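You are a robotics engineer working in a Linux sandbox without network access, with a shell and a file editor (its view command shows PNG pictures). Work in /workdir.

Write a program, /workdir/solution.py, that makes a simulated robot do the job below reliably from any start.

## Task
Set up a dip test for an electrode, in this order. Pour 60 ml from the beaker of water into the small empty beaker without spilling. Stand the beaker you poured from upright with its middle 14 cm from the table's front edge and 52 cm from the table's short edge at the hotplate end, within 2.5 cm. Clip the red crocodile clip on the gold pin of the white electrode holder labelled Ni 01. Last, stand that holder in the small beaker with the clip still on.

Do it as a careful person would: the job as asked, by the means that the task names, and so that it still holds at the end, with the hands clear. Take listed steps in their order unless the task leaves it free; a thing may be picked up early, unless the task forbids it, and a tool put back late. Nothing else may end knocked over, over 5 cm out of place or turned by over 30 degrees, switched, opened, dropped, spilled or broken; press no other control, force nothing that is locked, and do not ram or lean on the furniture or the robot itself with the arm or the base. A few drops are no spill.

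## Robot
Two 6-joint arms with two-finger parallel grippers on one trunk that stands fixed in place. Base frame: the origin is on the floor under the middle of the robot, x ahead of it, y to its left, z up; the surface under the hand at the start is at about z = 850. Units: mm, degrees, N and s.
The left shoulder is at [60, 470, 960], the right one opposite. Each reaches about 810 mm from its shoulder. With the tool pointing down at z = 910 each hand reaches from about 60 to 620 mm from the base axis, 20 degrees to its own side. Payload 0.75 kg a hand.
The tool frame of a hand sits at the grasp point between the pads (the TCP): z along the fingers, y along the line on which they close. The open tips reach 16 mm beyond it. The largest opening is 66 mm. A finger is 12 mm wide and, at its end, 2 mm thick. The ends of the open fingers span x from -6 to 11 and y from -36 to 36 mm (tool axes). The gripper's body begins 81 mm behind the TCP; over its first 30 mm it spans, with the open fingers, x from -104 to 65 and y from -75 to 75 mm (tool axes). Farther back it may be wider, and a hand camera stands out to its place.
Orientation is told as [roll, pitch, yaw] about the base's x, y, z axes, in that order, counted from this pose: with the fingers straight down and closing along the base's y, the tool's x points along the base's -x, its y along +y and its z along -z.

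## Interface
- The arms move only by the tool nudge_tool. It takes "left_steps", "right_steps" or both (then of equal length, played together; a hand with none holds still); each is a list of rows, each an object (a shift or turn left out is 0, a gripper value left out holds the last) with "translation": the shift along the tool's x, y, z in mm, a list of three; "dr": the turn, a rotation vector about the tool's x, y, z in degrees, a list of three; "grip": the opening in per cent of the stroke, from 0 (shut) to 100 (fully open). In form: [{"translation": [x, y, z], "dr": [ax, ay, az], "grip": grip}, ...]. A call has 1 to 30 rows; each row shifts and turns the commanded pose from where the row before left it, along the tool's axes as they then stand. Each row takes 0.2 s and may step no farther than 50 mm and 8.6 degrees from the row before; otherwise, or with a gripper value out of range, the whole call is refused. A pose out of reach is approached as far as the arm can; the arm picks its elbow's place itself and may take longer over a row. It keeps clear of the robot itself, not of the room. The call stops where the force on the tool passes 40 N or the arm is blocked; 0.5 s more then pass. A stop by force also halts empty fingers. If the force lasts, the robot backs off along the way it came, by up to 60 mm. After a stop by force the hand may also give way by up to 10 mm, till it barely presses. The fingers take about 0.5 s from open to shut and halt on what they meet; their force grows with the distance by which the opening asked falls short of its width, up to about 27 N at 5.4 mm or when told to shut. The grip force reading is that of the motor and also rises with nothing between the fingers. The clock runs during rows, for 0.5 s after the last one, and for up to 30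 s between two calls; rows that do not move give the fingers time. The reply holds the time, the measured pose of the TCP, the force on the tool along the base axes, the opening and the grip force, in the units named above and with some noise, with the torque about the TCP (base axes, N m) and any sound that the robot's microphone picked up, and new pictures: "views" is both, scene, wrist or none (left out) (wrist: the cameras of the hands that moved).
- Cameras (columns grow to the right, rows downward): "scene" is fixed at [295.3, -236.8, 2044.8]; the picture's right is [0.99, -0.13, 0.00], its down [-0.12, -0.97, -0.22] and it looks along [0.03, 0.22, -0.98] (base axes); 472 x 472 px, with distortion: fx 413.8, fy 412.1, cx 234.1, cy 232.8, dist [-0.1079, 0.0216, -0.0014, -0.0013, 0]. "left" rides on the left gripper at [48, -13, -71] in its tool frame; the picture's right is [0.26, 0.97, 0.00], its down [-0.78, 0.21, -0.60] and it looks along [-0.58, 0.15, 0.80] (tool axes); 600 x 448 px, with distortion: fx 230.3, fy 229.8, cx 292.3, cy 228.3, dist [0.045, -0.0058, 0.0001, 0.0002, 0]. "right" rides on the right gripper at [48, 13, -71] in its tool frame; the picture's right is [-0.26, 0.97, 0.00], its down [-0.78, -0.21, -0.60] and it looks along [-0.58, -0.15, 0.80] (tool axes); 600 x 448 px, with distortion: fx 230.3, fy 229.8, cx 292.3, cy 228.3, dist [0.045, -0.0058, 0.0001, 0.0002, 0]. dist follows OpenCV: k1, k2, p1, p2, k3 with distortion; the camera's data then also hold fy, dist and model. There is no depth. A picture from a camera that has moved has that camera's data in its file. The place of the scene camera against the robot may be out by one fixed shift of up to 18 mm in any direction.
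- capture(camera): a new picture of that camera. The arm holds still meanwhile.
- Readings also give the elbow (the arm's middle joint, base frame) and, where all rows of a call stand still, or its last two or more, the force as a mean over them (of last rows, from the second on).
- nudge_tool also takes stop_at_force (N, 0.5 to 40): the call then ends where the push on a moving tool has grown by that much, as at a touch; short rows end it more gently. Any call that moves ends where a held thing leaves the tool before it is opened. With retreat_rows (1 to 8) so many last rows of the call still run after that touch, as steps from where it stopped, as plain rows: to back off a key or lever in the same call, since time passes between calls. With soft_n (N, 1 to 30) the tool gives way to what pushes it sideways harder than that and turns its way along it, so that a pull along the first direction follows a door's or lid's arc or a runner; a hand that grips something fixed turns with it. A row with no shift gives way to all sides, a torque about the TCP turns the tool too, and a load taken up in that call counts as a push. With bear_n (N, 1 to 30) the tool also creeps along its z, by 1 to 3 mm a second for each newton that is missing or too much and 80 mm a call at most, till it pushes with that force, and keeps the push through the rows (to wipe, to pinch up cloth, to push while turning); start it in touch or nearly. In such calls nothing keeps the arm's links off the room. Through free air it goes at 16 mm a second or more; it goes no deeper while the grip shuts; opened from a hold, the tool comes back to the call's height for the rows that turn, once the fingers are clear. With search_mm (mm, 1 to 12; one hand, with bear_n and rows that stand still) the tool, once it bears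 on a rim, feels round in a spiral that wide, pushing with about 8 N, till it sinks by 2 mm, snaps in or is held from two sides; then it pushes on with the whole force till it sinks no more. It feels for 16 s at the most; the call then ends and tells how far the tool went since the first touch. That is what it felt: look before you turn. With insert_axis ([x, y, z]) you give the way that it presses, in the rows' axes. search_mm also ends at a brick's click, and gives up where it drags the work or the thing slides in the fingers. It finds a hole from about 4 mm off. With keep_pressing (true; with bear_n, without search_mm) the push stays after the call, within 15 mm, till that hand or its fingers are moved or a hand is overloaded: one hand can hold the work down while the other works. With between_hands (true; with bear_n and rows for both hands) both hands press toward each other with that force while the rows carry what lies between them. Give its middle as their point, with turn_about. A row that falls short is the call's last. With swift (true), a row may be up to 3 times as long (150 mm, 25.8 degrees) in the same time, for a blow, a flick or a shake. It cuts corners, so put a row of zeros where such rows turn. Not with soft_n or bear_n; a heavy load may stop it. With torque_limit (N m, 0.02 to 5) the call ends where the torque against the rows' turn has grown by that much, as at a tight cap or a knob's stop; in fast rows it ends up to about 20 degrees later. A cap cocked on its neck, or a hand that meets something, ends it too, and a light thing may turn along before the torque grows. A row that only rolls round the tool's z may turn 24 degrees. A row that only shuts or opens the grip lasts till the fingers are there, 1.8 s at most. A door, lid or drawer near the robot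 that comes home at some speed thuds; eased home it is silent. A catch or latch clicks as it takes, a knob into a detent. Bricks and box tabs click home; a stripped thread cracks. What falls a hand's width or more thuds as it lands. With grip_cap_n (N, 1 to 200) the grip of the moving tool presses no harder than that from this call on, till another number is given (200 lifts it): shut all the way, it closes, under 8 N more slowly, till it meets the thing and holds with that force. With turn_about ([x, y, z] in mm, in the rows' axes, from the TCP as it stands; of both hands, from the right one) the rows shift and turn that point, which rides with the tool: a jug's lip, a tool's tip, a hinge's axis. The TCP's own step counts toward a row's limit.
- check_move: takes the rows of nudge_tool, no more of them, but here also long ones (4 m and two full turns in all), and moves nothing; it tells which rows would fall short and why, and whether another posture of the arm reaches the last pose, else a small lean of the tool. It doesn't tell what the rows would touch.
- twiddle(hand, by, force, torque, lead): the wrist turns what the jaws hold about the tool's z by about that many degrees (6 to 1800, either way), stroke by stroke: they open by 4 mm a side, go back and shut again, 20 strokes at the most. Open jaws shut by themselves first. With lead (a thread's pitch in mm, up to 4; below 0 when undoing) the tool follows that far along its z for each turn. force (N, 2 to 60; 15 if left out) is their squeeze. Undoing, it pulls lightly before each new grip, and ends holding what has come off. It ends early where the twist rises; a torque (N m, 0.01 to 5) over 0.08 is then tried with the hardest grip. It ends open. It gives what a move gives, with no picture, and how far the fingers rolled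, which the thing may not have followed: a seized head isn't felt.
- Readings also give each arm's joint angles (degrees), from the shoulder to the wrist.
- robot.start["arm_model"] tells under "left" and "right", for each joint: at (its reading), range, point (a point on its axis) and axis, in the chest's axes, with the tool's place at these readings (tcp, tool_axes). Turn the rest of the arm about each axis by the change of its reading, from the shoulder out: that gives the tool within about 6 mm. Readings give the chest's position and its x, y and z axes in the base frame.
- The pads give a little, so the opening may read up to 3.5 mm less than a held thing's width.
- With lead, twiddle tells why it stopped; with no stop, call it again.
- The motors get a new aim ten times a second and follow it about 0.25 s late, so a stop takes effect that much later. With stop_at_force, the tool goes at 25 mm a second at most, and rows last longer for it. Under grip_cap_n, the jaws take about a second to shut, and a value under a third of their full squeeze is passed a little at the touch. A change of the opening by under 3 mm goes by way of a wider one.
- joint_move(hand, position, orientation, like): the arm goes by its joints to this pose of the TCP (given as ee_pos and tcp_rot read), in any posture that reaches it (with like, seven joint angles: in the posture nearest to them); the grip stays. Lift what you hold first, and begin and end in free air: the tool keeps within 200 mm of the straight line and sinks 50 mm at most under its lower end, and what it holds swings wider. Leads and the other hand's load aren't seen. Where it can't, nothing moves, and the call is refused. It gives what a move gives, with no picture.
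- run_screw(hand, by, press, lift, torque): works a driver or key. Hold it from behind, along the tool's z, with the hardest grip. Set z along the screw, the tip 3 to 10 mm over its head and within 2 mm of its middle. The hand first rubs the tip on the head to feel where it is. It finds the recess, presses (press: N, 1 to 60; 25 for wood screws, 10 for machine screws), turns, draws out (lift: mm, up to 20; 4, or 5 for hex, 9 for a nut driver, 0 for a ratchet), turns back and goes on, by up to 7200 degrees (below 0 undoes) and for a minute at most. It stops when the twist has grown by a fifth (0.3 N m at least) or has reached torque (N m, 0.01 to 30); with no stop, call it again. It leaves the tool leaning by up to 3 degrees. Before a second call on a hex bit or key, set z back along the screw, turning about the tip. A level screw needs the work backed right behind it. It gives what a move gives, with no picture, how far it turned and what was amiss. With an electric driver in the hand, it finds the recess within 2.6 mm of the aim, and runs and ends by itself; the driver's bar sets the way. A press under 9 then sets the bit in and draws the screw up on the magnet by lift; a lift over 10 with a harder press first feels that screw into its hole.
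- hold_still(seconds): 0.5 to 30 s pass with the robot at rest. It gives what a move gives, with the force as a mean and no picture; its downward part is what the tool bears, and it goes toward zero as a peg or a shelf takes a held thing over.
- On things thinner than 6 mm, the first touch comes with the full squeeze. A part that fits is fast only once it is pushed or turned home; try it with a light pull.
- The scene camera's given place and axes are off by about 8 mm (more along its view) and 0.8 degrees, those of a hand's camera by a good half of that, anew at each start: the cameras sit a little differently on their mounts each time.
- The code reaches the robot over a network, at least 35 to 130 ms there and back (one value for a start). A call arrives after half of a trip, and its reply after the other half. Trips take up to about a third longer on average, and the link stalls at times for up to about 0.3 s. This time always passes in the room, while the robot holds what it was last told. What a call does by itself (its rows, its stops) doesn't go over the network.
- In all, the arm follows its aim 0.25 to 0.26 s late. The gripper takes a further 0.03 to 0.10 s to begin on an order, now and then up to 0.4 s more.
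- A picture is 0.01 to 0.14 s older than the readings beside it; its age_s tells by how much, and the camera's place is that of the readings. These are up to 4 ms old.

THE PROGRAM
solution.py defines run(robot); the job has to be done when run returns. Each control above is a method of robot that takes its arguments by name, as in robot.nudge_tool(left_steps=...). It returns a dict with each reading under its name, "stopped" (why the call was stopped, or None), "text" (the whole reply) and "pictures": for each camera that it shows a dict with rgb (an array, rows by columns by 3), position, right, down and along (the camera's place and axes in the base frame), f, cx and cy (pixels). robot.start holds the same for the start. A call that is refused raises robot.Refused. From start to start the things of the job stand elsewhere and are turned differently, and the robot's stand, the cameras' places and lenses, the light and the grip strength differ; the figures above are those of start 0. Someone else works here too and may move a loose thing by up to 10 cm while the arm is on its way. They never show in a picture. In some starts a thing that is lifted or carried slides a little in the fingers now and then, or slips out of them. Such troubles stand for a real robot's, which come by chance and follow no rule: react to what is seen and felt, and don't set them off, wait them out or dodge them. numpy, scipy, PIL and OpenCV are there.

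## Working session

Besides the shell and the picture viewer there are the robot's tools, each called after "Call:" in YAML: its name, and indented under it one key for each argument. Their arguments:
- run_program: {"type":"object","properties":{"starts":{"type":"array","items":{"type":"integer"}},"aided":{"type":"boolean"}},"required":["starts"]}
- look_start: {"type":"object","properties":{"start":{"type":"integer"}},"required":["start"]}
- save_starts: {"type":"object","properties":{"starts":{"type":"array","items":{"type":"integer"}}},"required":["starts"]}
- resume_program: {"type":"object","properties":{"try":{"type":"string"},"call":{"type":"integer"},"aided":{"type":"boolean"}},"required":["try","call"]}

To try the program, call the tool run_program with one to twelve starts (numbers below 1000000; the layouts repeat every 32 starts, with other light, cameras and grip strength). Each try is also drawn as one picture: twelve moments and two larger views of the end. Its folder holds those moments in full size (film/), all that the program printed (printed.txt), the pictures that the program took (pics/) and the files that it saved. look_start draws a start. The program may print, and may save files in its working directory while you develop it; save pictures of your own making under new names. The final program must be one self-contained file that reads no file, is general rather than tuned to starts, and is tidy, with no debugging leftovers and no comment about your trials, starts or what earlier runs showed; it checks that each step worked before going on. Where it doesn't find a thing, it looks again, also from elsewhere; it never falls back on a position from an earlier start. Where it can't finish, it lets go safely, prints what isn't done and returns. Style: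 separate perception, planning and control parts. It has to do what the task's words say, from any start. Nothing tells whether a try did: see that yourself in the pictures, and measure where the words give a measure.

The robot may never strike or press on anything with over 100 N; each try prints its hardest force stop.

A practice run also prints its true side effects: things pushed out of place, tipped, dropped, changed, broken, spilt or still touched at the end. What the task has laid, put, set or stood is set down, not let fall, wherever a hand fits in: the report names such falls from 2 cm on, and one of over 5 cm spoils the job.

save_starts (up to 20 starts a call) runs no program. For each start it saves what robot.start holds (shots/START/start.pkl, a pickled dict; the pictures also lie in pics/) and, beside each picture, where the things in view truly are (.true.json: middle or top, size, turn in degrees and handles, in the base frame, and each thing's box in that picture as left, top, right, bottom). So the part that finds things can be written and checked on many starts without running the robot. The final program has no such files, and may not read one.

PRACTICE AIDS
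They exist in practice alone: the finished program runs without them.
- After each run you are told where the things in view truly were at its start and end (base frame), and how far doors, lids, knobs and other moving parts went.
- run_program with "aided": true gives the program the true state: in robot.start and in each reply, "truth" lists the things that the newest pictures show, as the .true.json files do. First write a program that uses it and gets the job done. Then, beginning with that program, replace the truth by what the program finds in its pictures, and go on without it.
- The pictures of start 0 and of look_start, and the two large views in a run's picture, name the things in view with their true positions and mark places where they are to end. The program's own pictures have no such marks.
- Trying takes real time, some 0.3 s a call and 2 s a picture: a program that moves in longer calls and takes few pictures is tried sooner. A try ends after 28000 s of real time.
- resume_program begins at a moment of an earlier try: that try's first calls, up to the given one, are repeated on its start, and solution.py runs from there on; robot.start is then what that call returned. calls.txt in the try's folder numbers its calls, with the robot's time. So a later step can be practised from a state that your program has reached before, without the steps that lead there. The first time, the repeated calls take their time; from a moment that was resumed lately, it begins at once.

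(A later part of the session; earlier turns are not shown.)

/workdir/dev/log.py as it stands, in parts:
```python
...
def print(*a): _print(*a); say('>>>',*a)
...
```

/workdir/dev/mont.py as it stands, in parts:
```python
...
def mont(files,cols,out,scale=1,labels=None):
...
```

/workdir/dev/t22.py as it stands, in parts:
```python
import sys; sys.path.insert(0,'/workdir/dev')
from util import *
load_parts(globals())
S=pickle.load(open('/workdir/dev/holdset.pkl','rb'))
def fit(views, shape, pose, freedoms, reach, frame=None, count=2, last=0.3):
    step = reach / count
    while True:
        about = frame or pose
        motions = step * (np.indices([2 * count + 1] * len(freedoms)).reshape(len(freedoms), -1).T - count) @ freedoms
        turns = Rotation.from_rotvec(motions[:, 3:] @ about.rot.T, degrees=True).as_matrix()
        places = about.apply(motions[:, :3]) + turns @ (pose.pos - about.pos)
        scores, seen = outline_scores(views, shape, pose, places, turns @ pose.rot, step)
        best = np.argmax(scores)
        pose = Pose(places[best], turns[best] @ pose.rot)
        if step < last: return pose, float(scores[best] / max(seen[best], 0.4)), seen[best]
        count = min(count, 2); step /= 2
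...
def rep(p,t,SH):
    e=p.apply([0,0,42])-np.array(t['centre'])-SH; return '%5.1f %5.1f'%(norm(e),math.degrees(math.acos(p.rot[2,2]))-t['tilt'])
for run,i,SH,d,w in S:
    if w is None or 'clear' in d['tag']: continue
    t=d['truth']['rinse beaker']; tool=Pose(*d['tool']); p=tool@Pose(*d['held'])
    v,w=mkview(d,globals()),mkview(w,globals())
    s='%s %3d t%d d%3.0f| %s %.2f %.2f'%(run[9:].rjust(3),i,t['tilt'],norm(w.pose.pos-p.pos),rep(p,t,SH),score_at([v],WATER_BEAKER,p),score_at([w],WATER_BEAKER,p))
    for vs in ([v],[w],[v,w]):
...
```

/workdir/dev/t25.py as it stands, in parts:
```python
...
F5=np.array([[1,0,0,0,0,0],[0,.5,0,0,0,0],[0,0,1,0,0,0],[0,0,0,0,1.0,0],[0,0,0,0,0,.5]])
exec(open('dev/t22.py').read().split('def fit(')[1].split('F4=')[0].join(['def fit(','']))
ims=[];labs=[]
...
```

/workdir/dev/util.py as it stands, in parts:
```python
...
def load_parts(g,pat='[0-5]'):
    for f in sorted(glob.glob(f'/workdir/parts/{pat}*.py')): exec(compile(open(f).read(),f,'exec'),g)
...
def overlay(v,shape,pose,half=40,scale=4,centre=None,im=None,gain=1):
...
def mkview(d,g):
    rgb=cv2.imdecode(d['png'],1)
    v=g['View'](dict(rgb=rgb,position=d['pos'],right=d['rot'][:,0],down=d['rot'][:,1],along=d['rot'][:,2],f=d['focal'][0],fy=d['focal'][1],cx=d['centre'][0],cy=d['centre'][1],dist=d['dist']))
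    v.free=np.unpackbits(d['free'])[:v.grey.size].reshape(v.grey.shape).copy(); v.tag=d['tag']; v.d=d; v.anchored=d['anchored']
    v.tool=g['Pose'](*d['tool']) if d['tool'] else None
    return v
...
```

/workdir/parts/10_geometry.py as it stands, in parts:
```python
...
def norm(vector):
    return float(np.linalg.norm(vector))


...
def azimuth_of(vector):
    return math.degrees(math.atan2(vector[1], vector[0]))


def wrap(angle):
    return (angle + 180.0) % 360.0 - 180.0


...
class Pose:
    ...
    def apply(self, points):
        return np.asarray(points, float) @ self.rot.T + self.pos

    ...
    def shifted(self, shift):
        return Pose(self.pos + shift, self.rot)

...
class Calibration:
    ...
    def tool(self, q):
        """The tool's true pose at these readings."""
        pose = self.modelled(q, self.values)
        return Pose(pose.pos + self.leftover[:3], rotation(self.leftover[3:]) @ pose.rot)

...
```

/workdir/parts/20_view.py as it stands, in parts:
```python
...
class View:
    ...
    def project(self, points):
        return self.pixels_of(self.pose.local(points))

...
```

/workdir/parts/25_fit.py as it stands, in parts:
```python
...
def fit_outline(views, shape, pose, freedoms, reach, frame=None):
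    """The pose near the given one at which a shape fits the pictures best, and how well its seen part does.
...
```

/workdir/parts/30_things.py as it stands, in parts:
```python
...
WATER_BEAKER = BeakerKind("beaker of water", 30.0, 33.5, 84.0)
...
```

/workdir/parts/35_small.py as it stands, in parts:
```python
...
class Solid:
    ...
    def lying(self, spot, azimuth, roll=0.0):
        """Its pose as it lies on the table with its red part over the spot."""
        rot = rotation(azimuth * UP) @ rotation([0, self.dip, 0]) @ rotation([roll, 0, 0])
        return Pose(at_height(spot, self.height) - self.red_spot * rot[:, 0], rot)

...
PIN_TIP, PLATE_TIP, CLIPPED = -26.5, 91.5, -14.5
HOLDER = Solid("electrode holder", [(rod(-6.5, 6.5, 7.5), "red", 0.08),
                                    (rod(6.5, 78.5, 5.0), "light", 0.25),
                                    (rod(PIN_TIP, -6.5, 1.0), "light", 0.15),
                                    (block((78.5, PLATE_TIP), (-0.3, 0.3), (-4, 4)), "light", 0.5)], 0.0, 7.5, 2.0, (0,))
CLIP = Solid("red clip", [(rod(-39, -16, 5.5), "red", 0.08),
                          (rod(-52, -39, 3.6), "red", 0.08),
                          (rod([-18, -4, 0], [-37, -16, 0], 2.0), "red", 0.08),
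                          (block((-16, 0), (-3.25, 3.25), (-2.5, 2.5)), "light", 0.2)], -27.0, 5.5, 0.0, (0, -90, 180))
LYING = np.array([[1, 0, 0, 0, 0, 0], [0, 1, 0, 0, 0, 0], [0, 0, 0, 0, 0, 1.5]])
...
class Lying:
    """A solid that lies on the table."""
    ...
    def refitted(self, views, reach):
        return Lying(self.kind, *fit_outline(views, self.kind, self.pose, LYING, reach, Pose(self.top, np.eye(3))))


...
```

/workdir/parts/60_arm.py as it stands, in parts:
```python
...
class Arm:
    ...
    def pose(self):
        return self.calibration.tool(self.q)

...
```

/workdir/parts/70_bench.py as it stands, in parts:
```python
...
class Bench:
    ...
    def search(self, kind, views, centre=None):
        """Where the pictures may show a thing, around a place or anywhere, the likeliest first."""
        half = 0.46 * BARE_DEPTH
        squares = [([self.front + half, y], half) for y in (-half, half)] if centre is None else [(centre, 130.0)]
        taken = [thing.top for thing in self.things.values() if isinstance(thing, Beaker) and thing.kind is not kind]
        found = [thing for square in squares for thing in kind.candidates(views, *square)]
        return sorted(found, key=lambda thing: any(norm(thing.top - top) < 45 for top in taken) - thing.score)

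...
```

View /workdir/view/a.png

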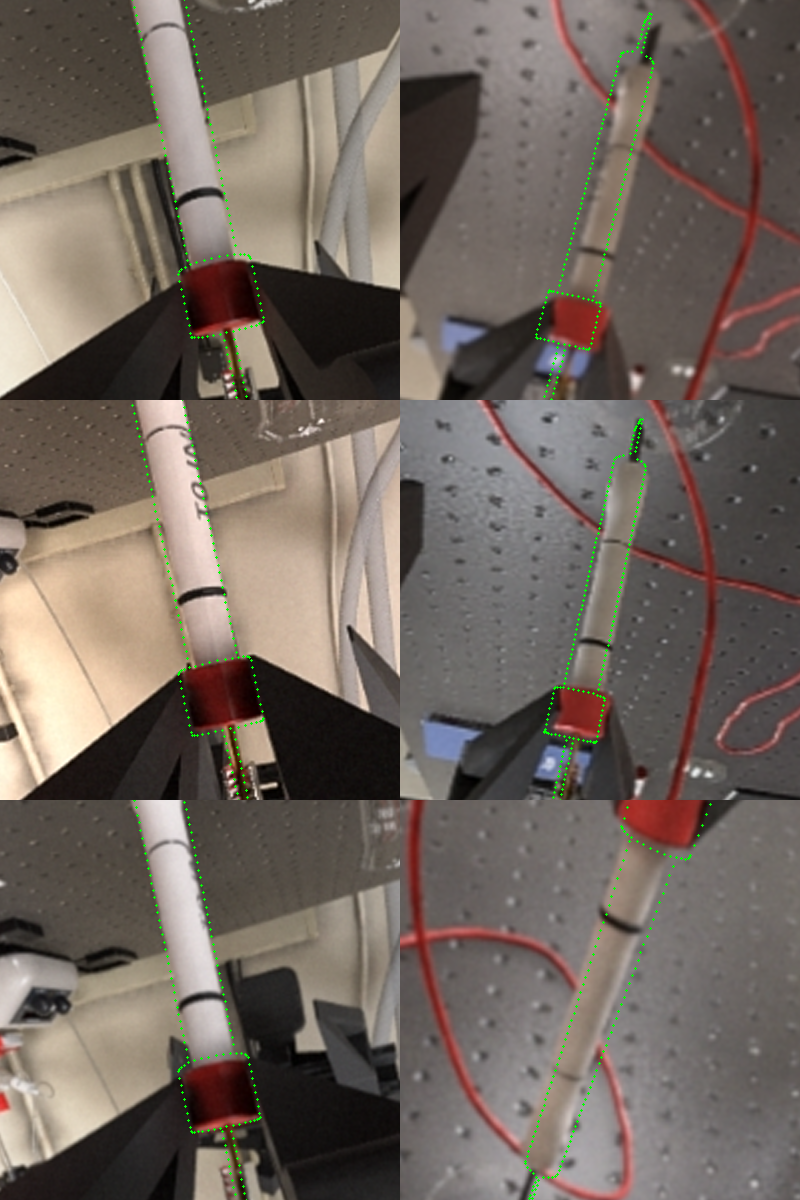

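```bash
cd /workdir && cat > dev/t26.py <<'E'
import sys,re; sys.path.insert(0,'/workdir/dev')
from util import *
load_parts(globals())
exec(open('dev/t22.py').read().split('def fit(')[1].split('F4=')[0].join(['def fit(','']))
S=pickle.load(open('/workdir/dev/holdset.pkl','rb'))
F4=np.array([[1,0,0,0,0,0],[0,.5,0,0,0,0],[0,0,1,0,0,0],[0,0,0,0,1.5,0]])
def rep(p,t,SH):
    e=p.apply([0,0,42])-np.array(t['centre'])-SH; return '%5.1f %5.1f'%(norm(e),math.degrees(math.acos(p.rot[2,2]))-t['tilt'])
for run,i,SH,d,w in S:
    if w is None or 'clear' in d['tag'] or run<'025': continue
    t=d['truth']['rinse beaker']; tool=Pose(*d['tool']); p=tool@Pose(*d['held'])
    v,w=mkview(d,globals()),mkview(w,globals())
    s='%s %3d t%d d%3.0f| %s'%(run[9:].rjust(3),i,t['tilt'],norm(w.pose.pos-p.pos),rep(p,t,SH))
    for vs in ([w],[v,w]):
        q0,s0,_=fit(vs,WATER_BEAKER,p,np.eye(6)[:3],1.5,tool,3,.15)
        q,sc,seen=fit(vs,WATER_BEAKER,p,F4,5,tool,3,.15)
        s+=' | %.2f %+.3f%s %s (%.2f)'%(s0,sc-s0,'*' if sc-s0>.025 else ' ',rep(q,t,SH),seen)
    print(s,flush=True)
E
python dev/t26.py
```

```text
100  21 t1 d389|   1.9  -0.6 | 0.46 +0.001    2.0  -0.6 (0.76) | 0.31 +0.018    1.8   0.1 (0.84)
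100  23 t3 d305|   1.5  -2.8 | 0.36 +0.005    0.7   2.7 (0.83) | 0.28 +0.014    1.8   0.0 (0.85)
102  21 t0 d422|   0.8   0.2 | 0.51 +0.002    3.2   0.3 (1.00) | 0.37 +0.005    2.6   0.9 (0.96)
102  23 t0 d311|   2.0   0.5 | 0.44 +0.008    0.8   1.3 (1.00) | 0.30 +0.003    1.6   0.2 (0.96)
102  37 t0 d318|   1.9   0.2 | 0.49 +0.007    1.9   1.2 (1.00) | 0.34 +0.004    2.0   0.9 (0.96)
102  39 t0 d325|   1.7   0.2 | 0.46 +0.000    1.2   0.3 (1.00) | 0.32 +0.006    2.6   1.0 (0.96)
102  41 t5 d326|   3.6  -4.7 | 0.37 +0.099*   1.7   1.1 (1.00) | 0.26 +0.094*   2.2   0.8 (0.96)
106  33 t1 d394|   2.2   0.0 | 0.42 +0.004    1.0   0.8 (1.00) | 0.31 +0.006    5.1   1.3 (0.96)
106  35 t1 d294|   4.2   0.0 | 0.46 +0.023    1.2  -0.4 (0.72) | 0.29 +0.037*   2.6   0.2 (0.81)
106  37 t5 d295|   2.7  -4.0 | 0.37 +0.104*   1.1   1.2 (0.82) | 0.26 +0.049*   1.5  -1.0 (0.87)
107  41 t0 d389|   1.4   0.5 | 0.41 +0.003    2.5   1.1 (1.00) | 0.27 +0.020    4.2   4.2 (0.96)
107  43 t0 d310|   0.6   0.1 | 0.48 -0.019    1.2   3.4 (0.99) | 0.33 +0.003    2.9   0.3 (0.92)
107  45 t0 d315|   4.3   0.6 | 0.48 +0.011    1.1   1.0 (0.97) | 0.35 +0.018    2.0   0.7 (0.94)
109  52 t0 d371|  14.8   0.1 | 0.04 +0.012   11.3   3.2 (0.85) | 0.04 +0.109*   6.6   9.5 (0.95)
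109  66 t0 d457|   0.6   0.2 | 0.32 +0.006    5.0   1.0 (0.93) | 0.27 +0.009    2.1   0.8 (0.93)
109  68 t0 d313|   2.0   0.1 | 0.32 +0.003    2.5   0.4 (0.85) | 0.27 +0.001    0.9   0.3 (0.88)
109  70 t1 d315|   3.2  -0.5 | 0.29 +0.020    2.6  -0.3 (0.88) | 0.26 +0.011    2.0   0.2 (0.90)
112  21 t0 d407|   1.6   0.4 | 0.39 +0.010    6.6   1.3 (0.33) | 0.35 +0.001    1.3   0.1 (0.62)
112  23 t1 d270|   1.5  -0.3 | 0.49 +0.002    1.3  -0.9 (0.98) | 0.42 +0.001    1.1  -0.1 (0.95)
115  21 t0 d360|   1.3   0.4 | 0.40 +0.003    1.6   0.4 (1.00) | 0.32 +0.004    1.5   2.3 (0.96)
115  23 t6 d302|   3.5  -5.4 | 0.37 +0.099*   6.2   3.7 (0.68) | 0.20 +0.127*   5.0   2.0 (0.80)
115  25 t1 d303|   1.9  -0.8 | 0.46 -0.011    1.5   4.2 (0.71) | 0.29 +0.006    1.8   0.6 (0.81)
116  21 t0 d451|   1.8   0.3 | 0.40 +0.007    8.2   4.6 (0.26) | 0.29 +0.024    1.1   1.8 (0.59)
116  23 t0 d304|   1.5   0.2 | 0.50 +0.005    1.5   0.8 (1.00) | 0.37 +0.002    2.0   0.5 (0.97)
116  25 t5 d307|   2.2  -4.1 | 0.40 +0.130*   2.1   1.3 (1.00) | 0.25 +0.118*   2.0   0.6 (0.96)
116  39 t0 d307|   1.9   0.2 | 0.49 +0.015    0.8   1.3 (0.88) | 0.33 +0.004    0.7   0.9 (0.90)
116  41 t6 d311|   2.2  -5.8 | 0.34 +0.139*   1.1   0.8 (0.88) | 0.25 +0.091*   0.5  -0.7 (0.90)
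119  21 t0 d300|   0.9   0.4 | 0.44 +0.005    1.1   2.4 (0.64) | 0.30 +0.010    1.6   2.6 (0.78)
119  23 t0 d254|   1.6   0.8 | 0.57 +0.006    0.8   1.1 (0.68) | 0.40 +0.008    0.6   0.6 (0.80)
127  37 t0 d401|   2.4   0.2 | 0.36 +0.000    1.3   1.1 (0.29) | 0.28 -0.017    2.3   2.4 (0.61)
127  39 t3 d271|   4.1  -2.4 | 0.45 +0.012    2.1  -0.9 (0.90) | 0.31 +0.007    1.6  -1.2 (0.88)
 96  29 t0 d340|  20.0   0.0 | 0.14 +0.032*  21.9   4.6 (1.00) | 0.06 +0.054*  22.0   4.1 (0.95)
 96  44 t0 d317|   2.1   0.2 | 0.47 +0.003    1.6   1.2 (1.00) | 0.34 +0.004    1.6   0.3 (0.96)
 96  46 t2 d318|   2.7  -1.9 | 0.45 +0.022    0.9   0.0 (1.00) | 0.35 +0.006    2.4  -1.2 (0.96)
 97  34 t0 d291|   1.1   0.1 | 0.47 +0.011    0.6   1.1 (0.95) | 0.32 +0.009    1.3   1.1 (0.93)
 97  36 t3 d318|   3.0  -2.2 | 0.36 +0.117*   0.4   1.8 (1.00) | 0.27 +0.099*   2.1   1.0 (0.96)
```

```bash
cd /workdir; for f in runs/02[05]*/log.txt; do grep -A2 "grasped red clip" $f | grep -v "^--" | paste - - - | sed 's/held clip_on.push_on.aim_clip//; s/  */ /g' | cut -c1-215 | sed "s|^|${f:14:3} |"; done; echo; awk -F'[][]' '$2>=160 && $2<=183' runs/025_start112/log.txt | cut -c1-170; echo;  awk -F'[][]' '$2>=205 && $2<=226' runs/025_start116/log.txt | cut -c1-170
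```

```text
0/l [119] grasped red clip 21.4 [-26.4 5.9 17.8]	[121] v46 holes 44 0.31>0.32 by [-0.9 -0.1 0. ] [0. 0. 0.4] 	 old err [-0.2 0.2 -0.6] tilt 87.9/88 az 1/-88.0 new err [ 0.7 0.3 -0.5] tilt 87.9/88 az 0/-88.0
2/l [122] grasped red clip 21.2 [-26.3 4.3 17.8]	[124] v46 holes 41 0.16>0.36 by [-0.5 1.7 0. ] [-0. 0. -0.4] 	 old err [-0. -1.1 -0.5] tilt 87.9/88 az 0/-89.0 new err [ 0.5 0.4 -0.4] tilt 87.9/88 az 0/-89.0
24/ [189] grasped red clip 21.2 [-27.4 3.4 17.6]	[191] v68 holes 28 0.04>0.33 by [-0.3 2.8 0. ] [ 0. 0. -0.2] 	 old err [ 1.1 -3. -0.8] tilt 88.0/88 az 0/-89.0 new err [ 1.5 -0.3 -0.7] tilt 88.0/88 az 0/-89.0
9/l [129] grasped red clip 21.2 [-26.7 4.8 18.4]	[131] v50 holes 32 0.22>0.37 by [-0.6 1.1 0. ] [-0. -0. -0.6] 	 old err [ 1. -1.3 -1.4] tilt 88.2/88 az 0/-89.0 new err [ 1.6 -0.4 -1.3] tilt 88.2/88 az 1/-89.0
100 [257] grasped red clip 21.3 [-24.6 5.6 23.3]	[259] v85 holes 31 0.29>0.30 by [-0. 0.4 0. ] [-0. -0. -0.9] 	 old err [-0.6 -0.2 0.5] tilt 88.1/88 az -0/-90.0 new err [-0.5 -0.2 0.5] tilt 88.1/88 az 0/-90.0
102 [168] grasped red clip 21.1 [-24.1 6.3 24.6]	[170] v63 holes 36 0.26>0.30 by [-0.1 -1.4 0. ] [ 0. -0. 2.1] 	 old err [ 0. -0.2 -0.1] tilt 88.3/89 az 0/-91.0 new err [-0. -0.6 -0.2] tilt 88.3/89 az -2/-91.0
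106 [165] grasped red clip 21.1 [-21.8 6.4 27.7]	[167] v59 holes 31 0.21>0.29 by [ 1.1 -1.5 -0. ] [0. 0. 2.8] 	 old err [0.2 0.6 0.8] tilt 87.7/88 az -0/-92.0 new err [-1. 0.3 0.2] tilt 87.7/88 az -2/-92.0
107 [192] grasped red clip 21.3 [-26.2 4.4 17.2]	[194] v70 holes 40 0.17>0.34 by [-0.2 1.1 -0. ] [-0. -0. 0.] 	 old err [ 0.8 -1.9 -0.4] tilt 88.0/88 az 0/-89.0 new err [ 1. -0.8 -0.3] tilt 88.0/88 az 0/-89.0
109 [263] grasped red clip 17.9 [-25. 6.3 17.4]	[265] v95 holes 37 0.03>0.15 by [ 1. -8.2 0. ] [ 0. -0. 11.4] 	 old err [ 4. 4.4 -0.8] tilt 88.0/88 az 0/-109.0 new err [ 2.5 1.4 -1. ] tilt 87.8/88 az -11/-109.0
109 [299] grasped red clip 18.5 [-26. 5.3 17.2]	[301] v105 holes 36 0.06>0.34 by [ 2.5 -7.9 0. ] [ 0. -0. 11.4] 	 old err [ 3.7 2.5 -0.9] tilt 88.0/88 az 0/-102.0 new err [ 0.6 -0.2 -1.3] tilt 87.8/88 az -11/-102.0
112 [124] grasped red clip 20.9 [-21.2 7.2 28.9]	[126] v48 holes 56 0.16>0.27 by [ 0.4 -0.7 0. ] [-0. 0. -0.6] 	 old err [-0. 0.3 0.2] tilt 88.4/88 az 0/-89.0 new err [-0.3 -0.6 0.1] tilt 88.4/88 az 0/-89.0
115 [171] grasped red clip 21.1 [-21.5 5.7 28.5]	[173] v66 holes 28 0.27>0.28 by [-0.1 0.4 0. ] [-0. -0. -0.6] 	 old err [ 0.4 -0.5 0.4] tilt 87.7/88 az 0/-89.0 new err [ 0.5 -0.3 0.4] tilt 87.7/88 az 1/-89.0
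116 [224] grasped red clip 21.1 [-22. 5.6 28.1]	[226] v82 holes 44 0.25>0.29 by [-0.1 1. 0. ] [-0. -0. -0.6] 	 old err [-0.6 -1.3 -0.2] tilt 87.7/88 az -0/-89.0 new err [-0.5 -0.6 -0.1] tilt 87.7/88 az 0/-89.0
116 [259] grasped red clip 18.9 [-26.6 5.7 17.7]	[261] v92 holes 33 0.06>0.31 by [ 2.3 -8.4 -0. ] [ 0. 0. 11.4] 	 old err [ 3. 3.1 -1. ] tilt 87.8/88 az 0/-104.0 new err [ 0.1 -0.2 -1.4] tilt 87.7/88 az -11/-104.0
119 [129] grasped red clip 21.3 [-25.8 4.9 17.1]	[131] v48 holes 29 0.20>0.35 by [-0.9 0.9 0. ] [ 0. 0. -0.] 	 old err [ 0.2 -0.6 -0.2] tilt 88.2/88 az 0/-89.0 new err [ 1.1 0.3 -0.1] tilt 88.2/88 az 0/-89.0
96/ [172] grasped red clip 21.3 [-26.3 5.8 17.5]	[174] v68 holes 34 0.33>0.35 by [-0.1 0.4 0. ] [-0. -0. -0.] 	 old err [ 0.2 -0.3 0.5] tilt 88.0/88 az 0/-89.0 new err [0.3 0.1 0.5] tilt 88.0/88 az 0/-89.0
97/ [163] grasped red clip 21.1 [-20.6 5.4 28.2]	[165] v58 holes 33 -0.01>0.13 by [ 1.5 -4.1 -0. ] [ 0. -0. 9.9] 	 old err [4.2 3.1 1.4] tilt 88.0/88 az 0/-107.0 new err [2.4 3. 0.4] tilt 87.6/88 az -8/-107.0
97/ [201] grasped red clip 18.2 [-25.7 5.7 18.4]	[203] v68 holes 31 0.06>0.33 by [ 2.2 -8.4 -0. ] [ 0. -0. 11.4] 	 old err [ 3.5 2.9 -0.3] tilt 87.7/88 az 0/-103.0 new err [ 0.7 -0.3 -0.7] tilt 87.6/88 az -11/-103.0

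[169]   held clip_on/push_on/aim_clip v55 holes 38 0.27>0.27 by [ 0. -0.  0.] [-0.  0.  0.] 
[169]   refit push_on/aim_clip/seen_again v55 holes 38 0.32 by [0.  0.6] err [-2.3 -2.2  0.4] tilt 88.0/88 az -1/-89.0
[174] >>>   !! 174 None snap ['heard: snap']
[175]   refit clip_on/push_on/seen_again v56 holes 39 0.27 by [6.1 0.3] err [ 0.8 -1.7 -0.6] tilt 88.0/88 az -1/-89.0
[177]   refit clip_on/push_on/seen_again v57 holes 40 0.29 by [-1.6 -0.3] err [ 8.2 -2.8 -3.6] tilt 88.0/88 az -1/-89.0
[179]   held clip_on/push_on/aim_clip v58 holes 37 0.27>0.27 by [0.  0.2 0. ] [ 0.   0.  -0.2] 
[179]   refit push_on/aim_clip/seen_again v58 holes 37 0.29 by [-7.6 -0.1] err [ 9.5 -3.2 -3.6] tilt 88.0/88 az 1/-89.0
[183]   held clip_on/push_on/aim_clip v59 holes 43 0.28>0.28 by [0. 0. 0.] [-0. -0.  0.] 
[183]   refit push_on/aim_clip/seen_again v59 holes 43 0.16 by [-0.8 -0.5] err [16.8 -2.5 -0.6] tilt 88.0/88 az 1/-88.0
[183] >>> Could not clip the red clip on the holder's pin: the electrode holder isn't where it was.

[207]   refit pick_up/check_small/small_stays v78 holes 146 0.16 by [-1.1  1.2] err [-0.6  1.1 -0.5] tilt 0.0/0 az 170/172.0
[208]   refit clip_on/pick_up/seen_again v79 holes 110 0.40 by [-0.4 -0.8] err [-0.7 -0.4  0.5] tilt 90.0/90 az 90/0.0
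[210]   refit clip_on/pick_up/seen_again v80 holes 61 0.36 by [0.4 0.1] err [-0.7 -0.4  0.5] tilt 90.0/90 az 89/0.0
[212]   refit clip_on/pick_up/seen_again v81 holes 40 0.31 by [ 0.5 -0.3] err [-0.1 -0.6  0.5] tilt 90.0/90 az 89/0.0
[224] grasped red clip 21.1 [-22.    5.6  28.1]
[226]   held clip_on/push_on/aim_clip v82 holes 44 0.25>0.29 by [-0.1  1.   0. ] [-0.  -0.  -0.6] 
[226]   refit push_on/aim_clip/seen_again v82 holes 44 0.19 by [ 0.9 -2.5] err [ 0.2 -3.3  0.4] tilt 88.0/88 az -1/-90.0
[226] >>> Could not clip the red clip on the holder's pin: the electrode holder isn't where it was.
```

```bash
cd /workdir && cat runs/02[05]*/log.txt | grep offset_of | awk '{print $7}' | paste - - - | head -0; for f in runs/025*/log.txt; do grep offset_of $f | awk '{printf "%s(%s) ",$7,$6}'; echo; done; python - <<'E'
import sys; sys.path.insert(0,'/workdir/dev')
from util import *; from mont import mont
load_parts(globals())
ims=[]
for s in (96,107):
    D=pickle.load(open(f'/workdir/runs/025_start{s}/views.pkl','rb'))
    ims+=[mkview(D[i],globals()).rgb[:,:,::-1].copy() for i in (18,17)]
mont(ims,2,'/workdir/view/a.png',.8)
E
```

```text
0.23(32) 0.22(26) 0.23(22) 0.17(41) 0.25(15) 0.28(16) 0.16(39) 0.24(19) 0.22(15) 
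0.24(33) 0.16(19) 0.20(17) 0.22(21) 0.14(24) 0.18(22) 
0.17(43) 0.27(15) 0.22(15) 0.30(27) 0.26(0) 0.24(0) 
0.12(39) 0.14(42) 0.20(23) 0.21(21) 0.26(53) 0.19(32) 0.25(25) 
0.23(71) 0.23(42) 0.25(35) 0.29(51) 0.23(34) 0.25(36) 0.30(66) 0.24(39) 0.23(38) 0.27(73) 0.22(39) 0.25(34) 
0.32(79) 0.21(47) 0.21(38) 
0.25(36) 0.25(33) 0.22(29) 0.28(0) 0.21(0) 0.26(0) 
0.26(37) 0.18(23) 0.22(23) 0.22(20) 0.24(20) 0.22(19) 0.17(33) 0.19(18) 0.19(21) 
0.16(37) 0.16(21) 0.21(0) 
0.29(51) 0.22(38) 0.22(37) 0.27(38) 0.20(30) 0.24(29) 0.29(32) 0.20(0) 0.19(0) 0.30(29) 0.20(0) 0.19(0) 0.27(32) 0.21(0) 0.18(0) 
0.12(32) 0.19(18) 0.17(0) 0.22(0) 0.17(29) 0.17(21) 0.20(20) 
0.28(32) 0.21(27) 0.26(28) 0.24(33) 0.16(26) 0.21(24) 
```

View /workdir/view/a.png

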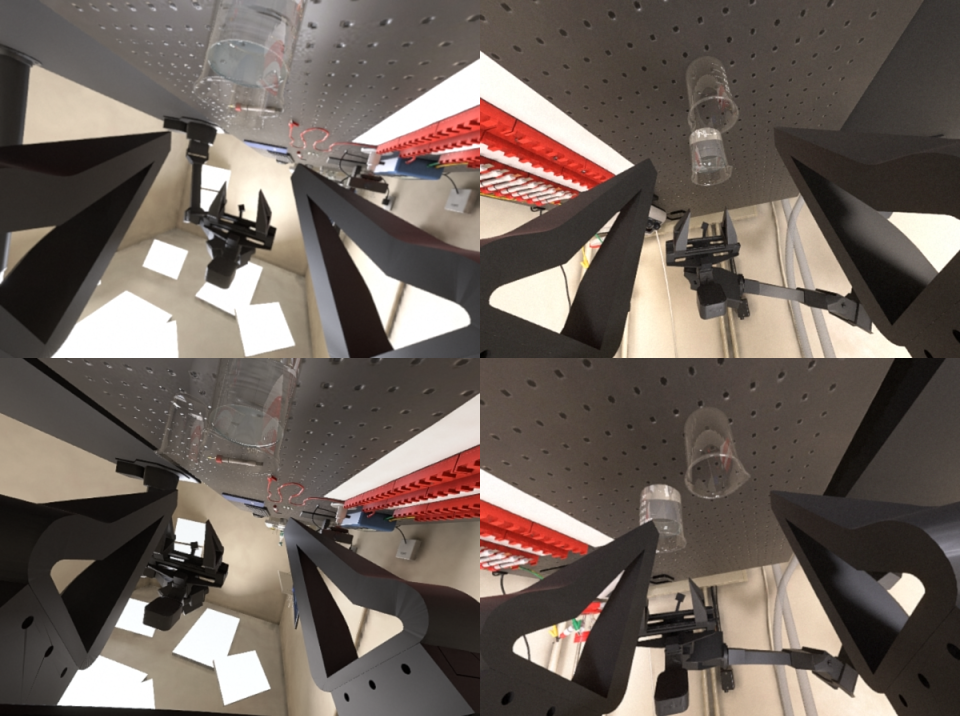

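```bash
cd /workdir && python - <<'E'
import sys,re; sys.path.insert(0,'/workdir/dev')
from util import *; from mont import mont
load_parts(globals())
ims=[];labs=[]
for s,I in ((116,(82,92)),(112,(55,57)),(97,(58,)),(109,(95,))):
    D=pickle.load(open(f'/workdir/runs/025_start{s}/views.pkl','rb'))
    SH=np.array(re.search(r'SH \[([^\]]*)\]',open(f'/workdir/runs/025_start{s}/log.txt').read()).group(1).split(),float)
    for i in I:
        v=mkview(D[i],globals()); t=D[i]['truth']['electrode holder']
        h=HOLDER.lying([0,0,0],t['yaw']+90); h=h.shifted(np.array(t['centre'])+SH-h.apply([32.5,0,0]))
        c=v.tool@Pose(*D[i]['held'])
        ims.append(overlay(v,[HOLDER,CLIP][:1],h,half=110,scale=1.8,centre=h.apply([-20,0,0]))); labs.append(f'{s} {i}')
mont(ims,3,'/workdir/view/a.png',1,labs)
E
```

```text
(no output)
```

View /workdir/view/a.png

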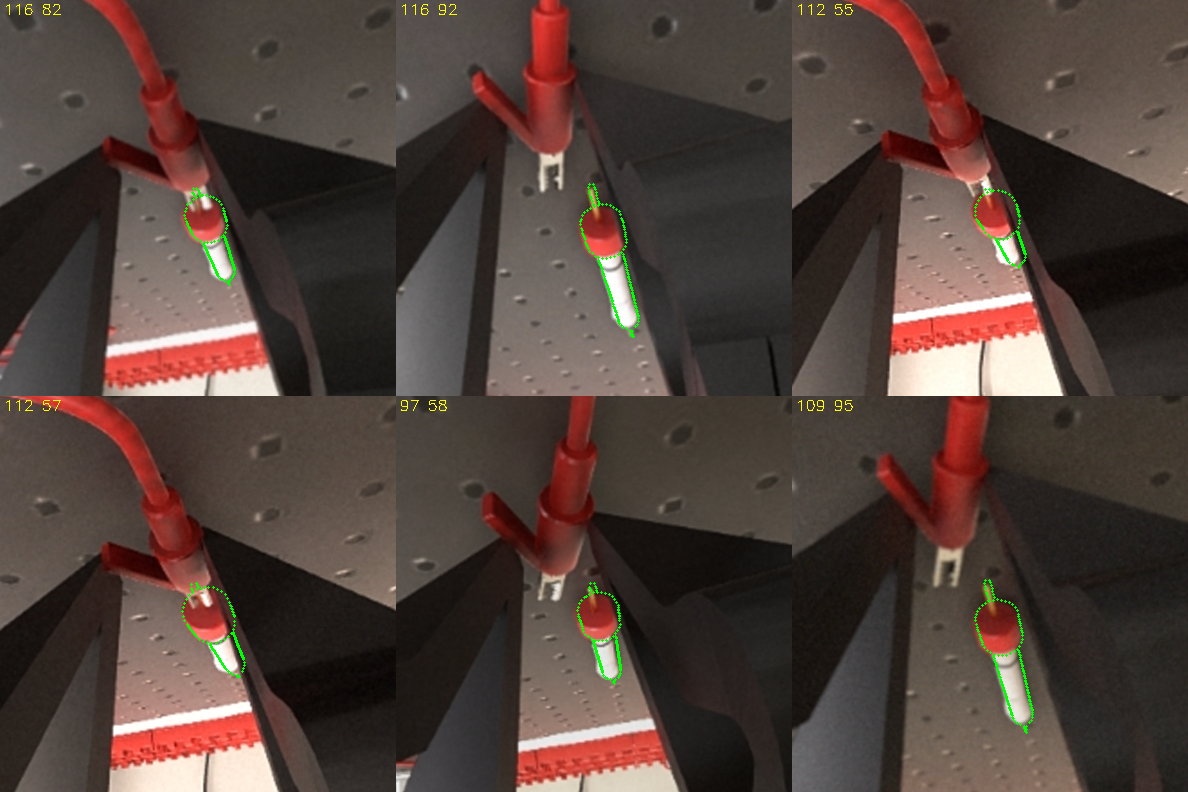

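```bash
cd /workdir && cat > dev/t27.py <<'E'
import sys,re,os; sys.path.insert(0,'/workdir/dev')
from util import *; from mont import mont
load_parts(globals())
def mask(view,shape,pose):
    for points,_,_ in shape.parts:
        cv2.fillConvexPoly(view.free,cv2.convexHull(np.round(view.project(pose.apply(points))).astype(np.int32)),0)
for run in sorted(os.listdir('runs')):
    if not re.match('02[05]',run): continue
    D=pickle.load(open(f'/workdir/runs/{run}/views.pkl','rb')); log=open(f'/workdir/runs/{run}/log.txt').read()
    SH=np.array(re.search(r'SH \[([^\]]*)\]',log).group(1).split(),float)
    for i,d in enumerate(D):
        if not d['tag'].endswith('aim_clip'): continue
        first=not D[i-1]['tag'].endswith('aim_clip')
        v=mkview(d,globals()); t=d['truth']['electrode holder']; tc=d['truth']['red crocodile clip']
        c0=v.tool@Pose(*d['held'])
        lean=math.degrees(math.acos(-v.tool.rot[2,2]))
        if lean<25 and not first: continue
        def ce(c): return '%s %3.0f'%(np.round((c.apply([-26,-5.5,0])-tc['centre']-SH)[:2],1),wrap(azimuth_of(c.rot[:,0])-tc['yaw']-90))
        c,sc=fit_outline([v],CLIP,c0,LYING,12.0 if first else 2.5,Pose(v.tool.pos,np.eye(3)))
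        h=HOLDER.lying([0,0,0],t['yaw']+90); h=h.shifted((np.array(t['centre'])+SH-h.apply([32.5,0,0]))*[1,1,0])
        out='%s %3d lean %2.0f clip %.2f %s'%(run[9:].rjust(3),i,lean,sc,ce(c))
        for m in (0,1):
            if m: mask(v,CLIP,c)
            f=Lying(HOLDER,h.shifted([.7,-.7,0])).refitted([v],5.0 if first else 2.5)
            out+=' | %.2f pin %s'%(f.score,np.round((f.pose.apply([PIN_TIP,0,0])-h.apply([PIN_TIP,0,0]))[:2],1))
        print(out)
E
python dev/t27.py
```

```text
  0  46 lean  8 clip 0.32 [0.  0.2]  -2 | 0.36 pin [-0.8 -1.1] | 0.38 pin [-0.8 -1.1]
  2  46 lean  8 clip 0.36 [0.5 0.4]  -0 | 0.40 pin [ 0.1 -0.6] | 0.40 pin [-0.4 -1. ]
  2  51 lean  8 clip 0.36 [ 0.8 -0.5]  -1 | 0.38 pin [-0.7  0.9] | 0.38 pin [-0.7  0.9]
 24  68 lean  8 clip 0.33 [ 1.6 -0.3]  -1 | 0.38 pin [-0.5 -0.5] | 0.39 pin [-0.5 -0.5]
  9  50 lean  8 clip 0.37 [ 1.4 -0.4]  -0 | 0.39 pin [-0.3 -0.4] | 0.40 pin [-0.3 -0.5]
100  85 lean 18 clip 0.31 [-0.5 -0.1]   1 | 0.33 pin [-0.3 -0.5] | 0.35 pin [-0.3 -0.3]
102  63 lean 18 clip 0.30 [-0.  -0.6]  -1 | 0.31 pin [-1.2 -1.1] | 0.33 pin [ 0.3 -0.9]
106  59 lean 28 clip 0.27 [-0.8  0.2]  -1 | 0.30 pin [-0.2 -0.9] | 0.29 pin [-0.2 -1.7]
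106  60 lean 29 clip 0.29 [-0.4 -0.4]  -0 | 0.31 pin [ 1.4 -1.3] | 0.31 pin [ 1.1 -1.3]
106  61 lean 28 clip 0.30 [-1.9 -0.4]  -0 | 0.31 pin [ 0.8 -1.6] | 0.31 pin [ 0.8 -1.6]
107  70 lean  8 clip 0.34 [ 1.1 -0.7]  -1 | 0.38 pin [-0.4 -0.6] | 0.39 pin [-0.2 -0.8]
109  95 lean  8 clip 0.35 [ 0.6 -0.2]   1 | 0.35 pin [ 0.3 -1.2] | 0.35 pin [ 0.3 -1.2]
109 105 lean  8 clip 0.34 [ 0.5 -0.1]   0 | 0.35 pin [ 0.2 -1.1] | 0.35 pin [ 0.2 -1.1]
112  48 lean 28 clip 0.27 [-0.8 -0.5]  -0 | 0.27 pin [ 0.8 -1.6] | 0.31 pin [ 0.2 -1.5]
112  49 lean 28 clip 0.27 [-0.6 -0.5]  -0 | 0.33 pin [-0.4 -1.4] | 0.35 pin [-0.4 -1.4]
112  50 lean 28 clip 0.27 [-0.5 -0.9]  -0 | 0.33 pin [-0.4 -1.5] | 0.34 pin [-0.4 -1.5]
112  53 lean 28 clip 0.27 [-0.2 -0.5]  -1 | 0.36 pin [-2.3 -0.6] | 0.36 pin [-1.7 -0.6]
112  54 lean 28 clip 0.26 [-0.4 -0.7]  -0 | 0.36 pin [-2.4 -0.9] | 0.37 pin [-2.6 -0.1]
112  55 lean 28 clip 0.28 [-0.5 -0.6]  -1 | 0.31 pin [-2.1 -0.4] | 0.33 pin [-2.1 -0.4]
112  58 lean 28 clip 0.28 [-0.5 -0.3]  -0 | 0.30 pin [ 7.2 -2.2] | 0.34 pin [ 7.2 -2.2]
112  59 lean 28 clip 0.28 [-0.8 -0.7]  -0 | 0.31 pin [ 2.7 -1.4] | 0.35 pin [ 2.2 -1.4]
115  66 lean 28 clip 0.29 [ 0.3 -0.2]  -0 | 0.29 pin [ 0.8 -2.9] | 0.35 pin [-1.2 -1.4]
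115  67 lean 28 clip 0.27 [ 0.5 -0.5]  -0 | 0.33 pin [ 1.1 -1.3] | 0.33 pin [ 1.1 -1.3]
115  68 lean 29 clip 0.26 [ 0.5 -0.2]  -1 | 0.32 pin [ 0.3 -1.1] | 0.33 pin [ 0.4 -1.3]
116  82 lean 28 clip 0.30 [-0.5 -0.6]  -1 | 0.20 pin [-0.3 -2.3] | 0.33 pin [-1.5 -1. ]
116  92 lean  8 clip 0.37 [-0.  -0.2]   1 | 0.37 pin [ 0.2 -0.7] | 0.37 pin [ 0.2 -0.7]
119  48 lean  8 clip 0.36 [1.3 0.3]  -1 | 0.37 pin [-0.7 -0.4] | 0.38 pin [-0.3 -0.6]
 96  68 lean  8 clip 0.35 [0.3 0.1]  -1 | 0.36 pin [-0.7 -1.1] | 0.37 pin [-1.1 -1. ]
 97  58 lean 28 clip 0.24 [-2.7  0.4]  -1 | 0.33 pin [-0.1 -1.6] | 0.33 pin [-0.1 -1.6]
 97  68 lean  8 clip 0.38 [ 0.6 -0.2]  -0 | 0.38 pin [ 0.7 -0.7] | 0.38 pin [ 0.7 -0.7]
```

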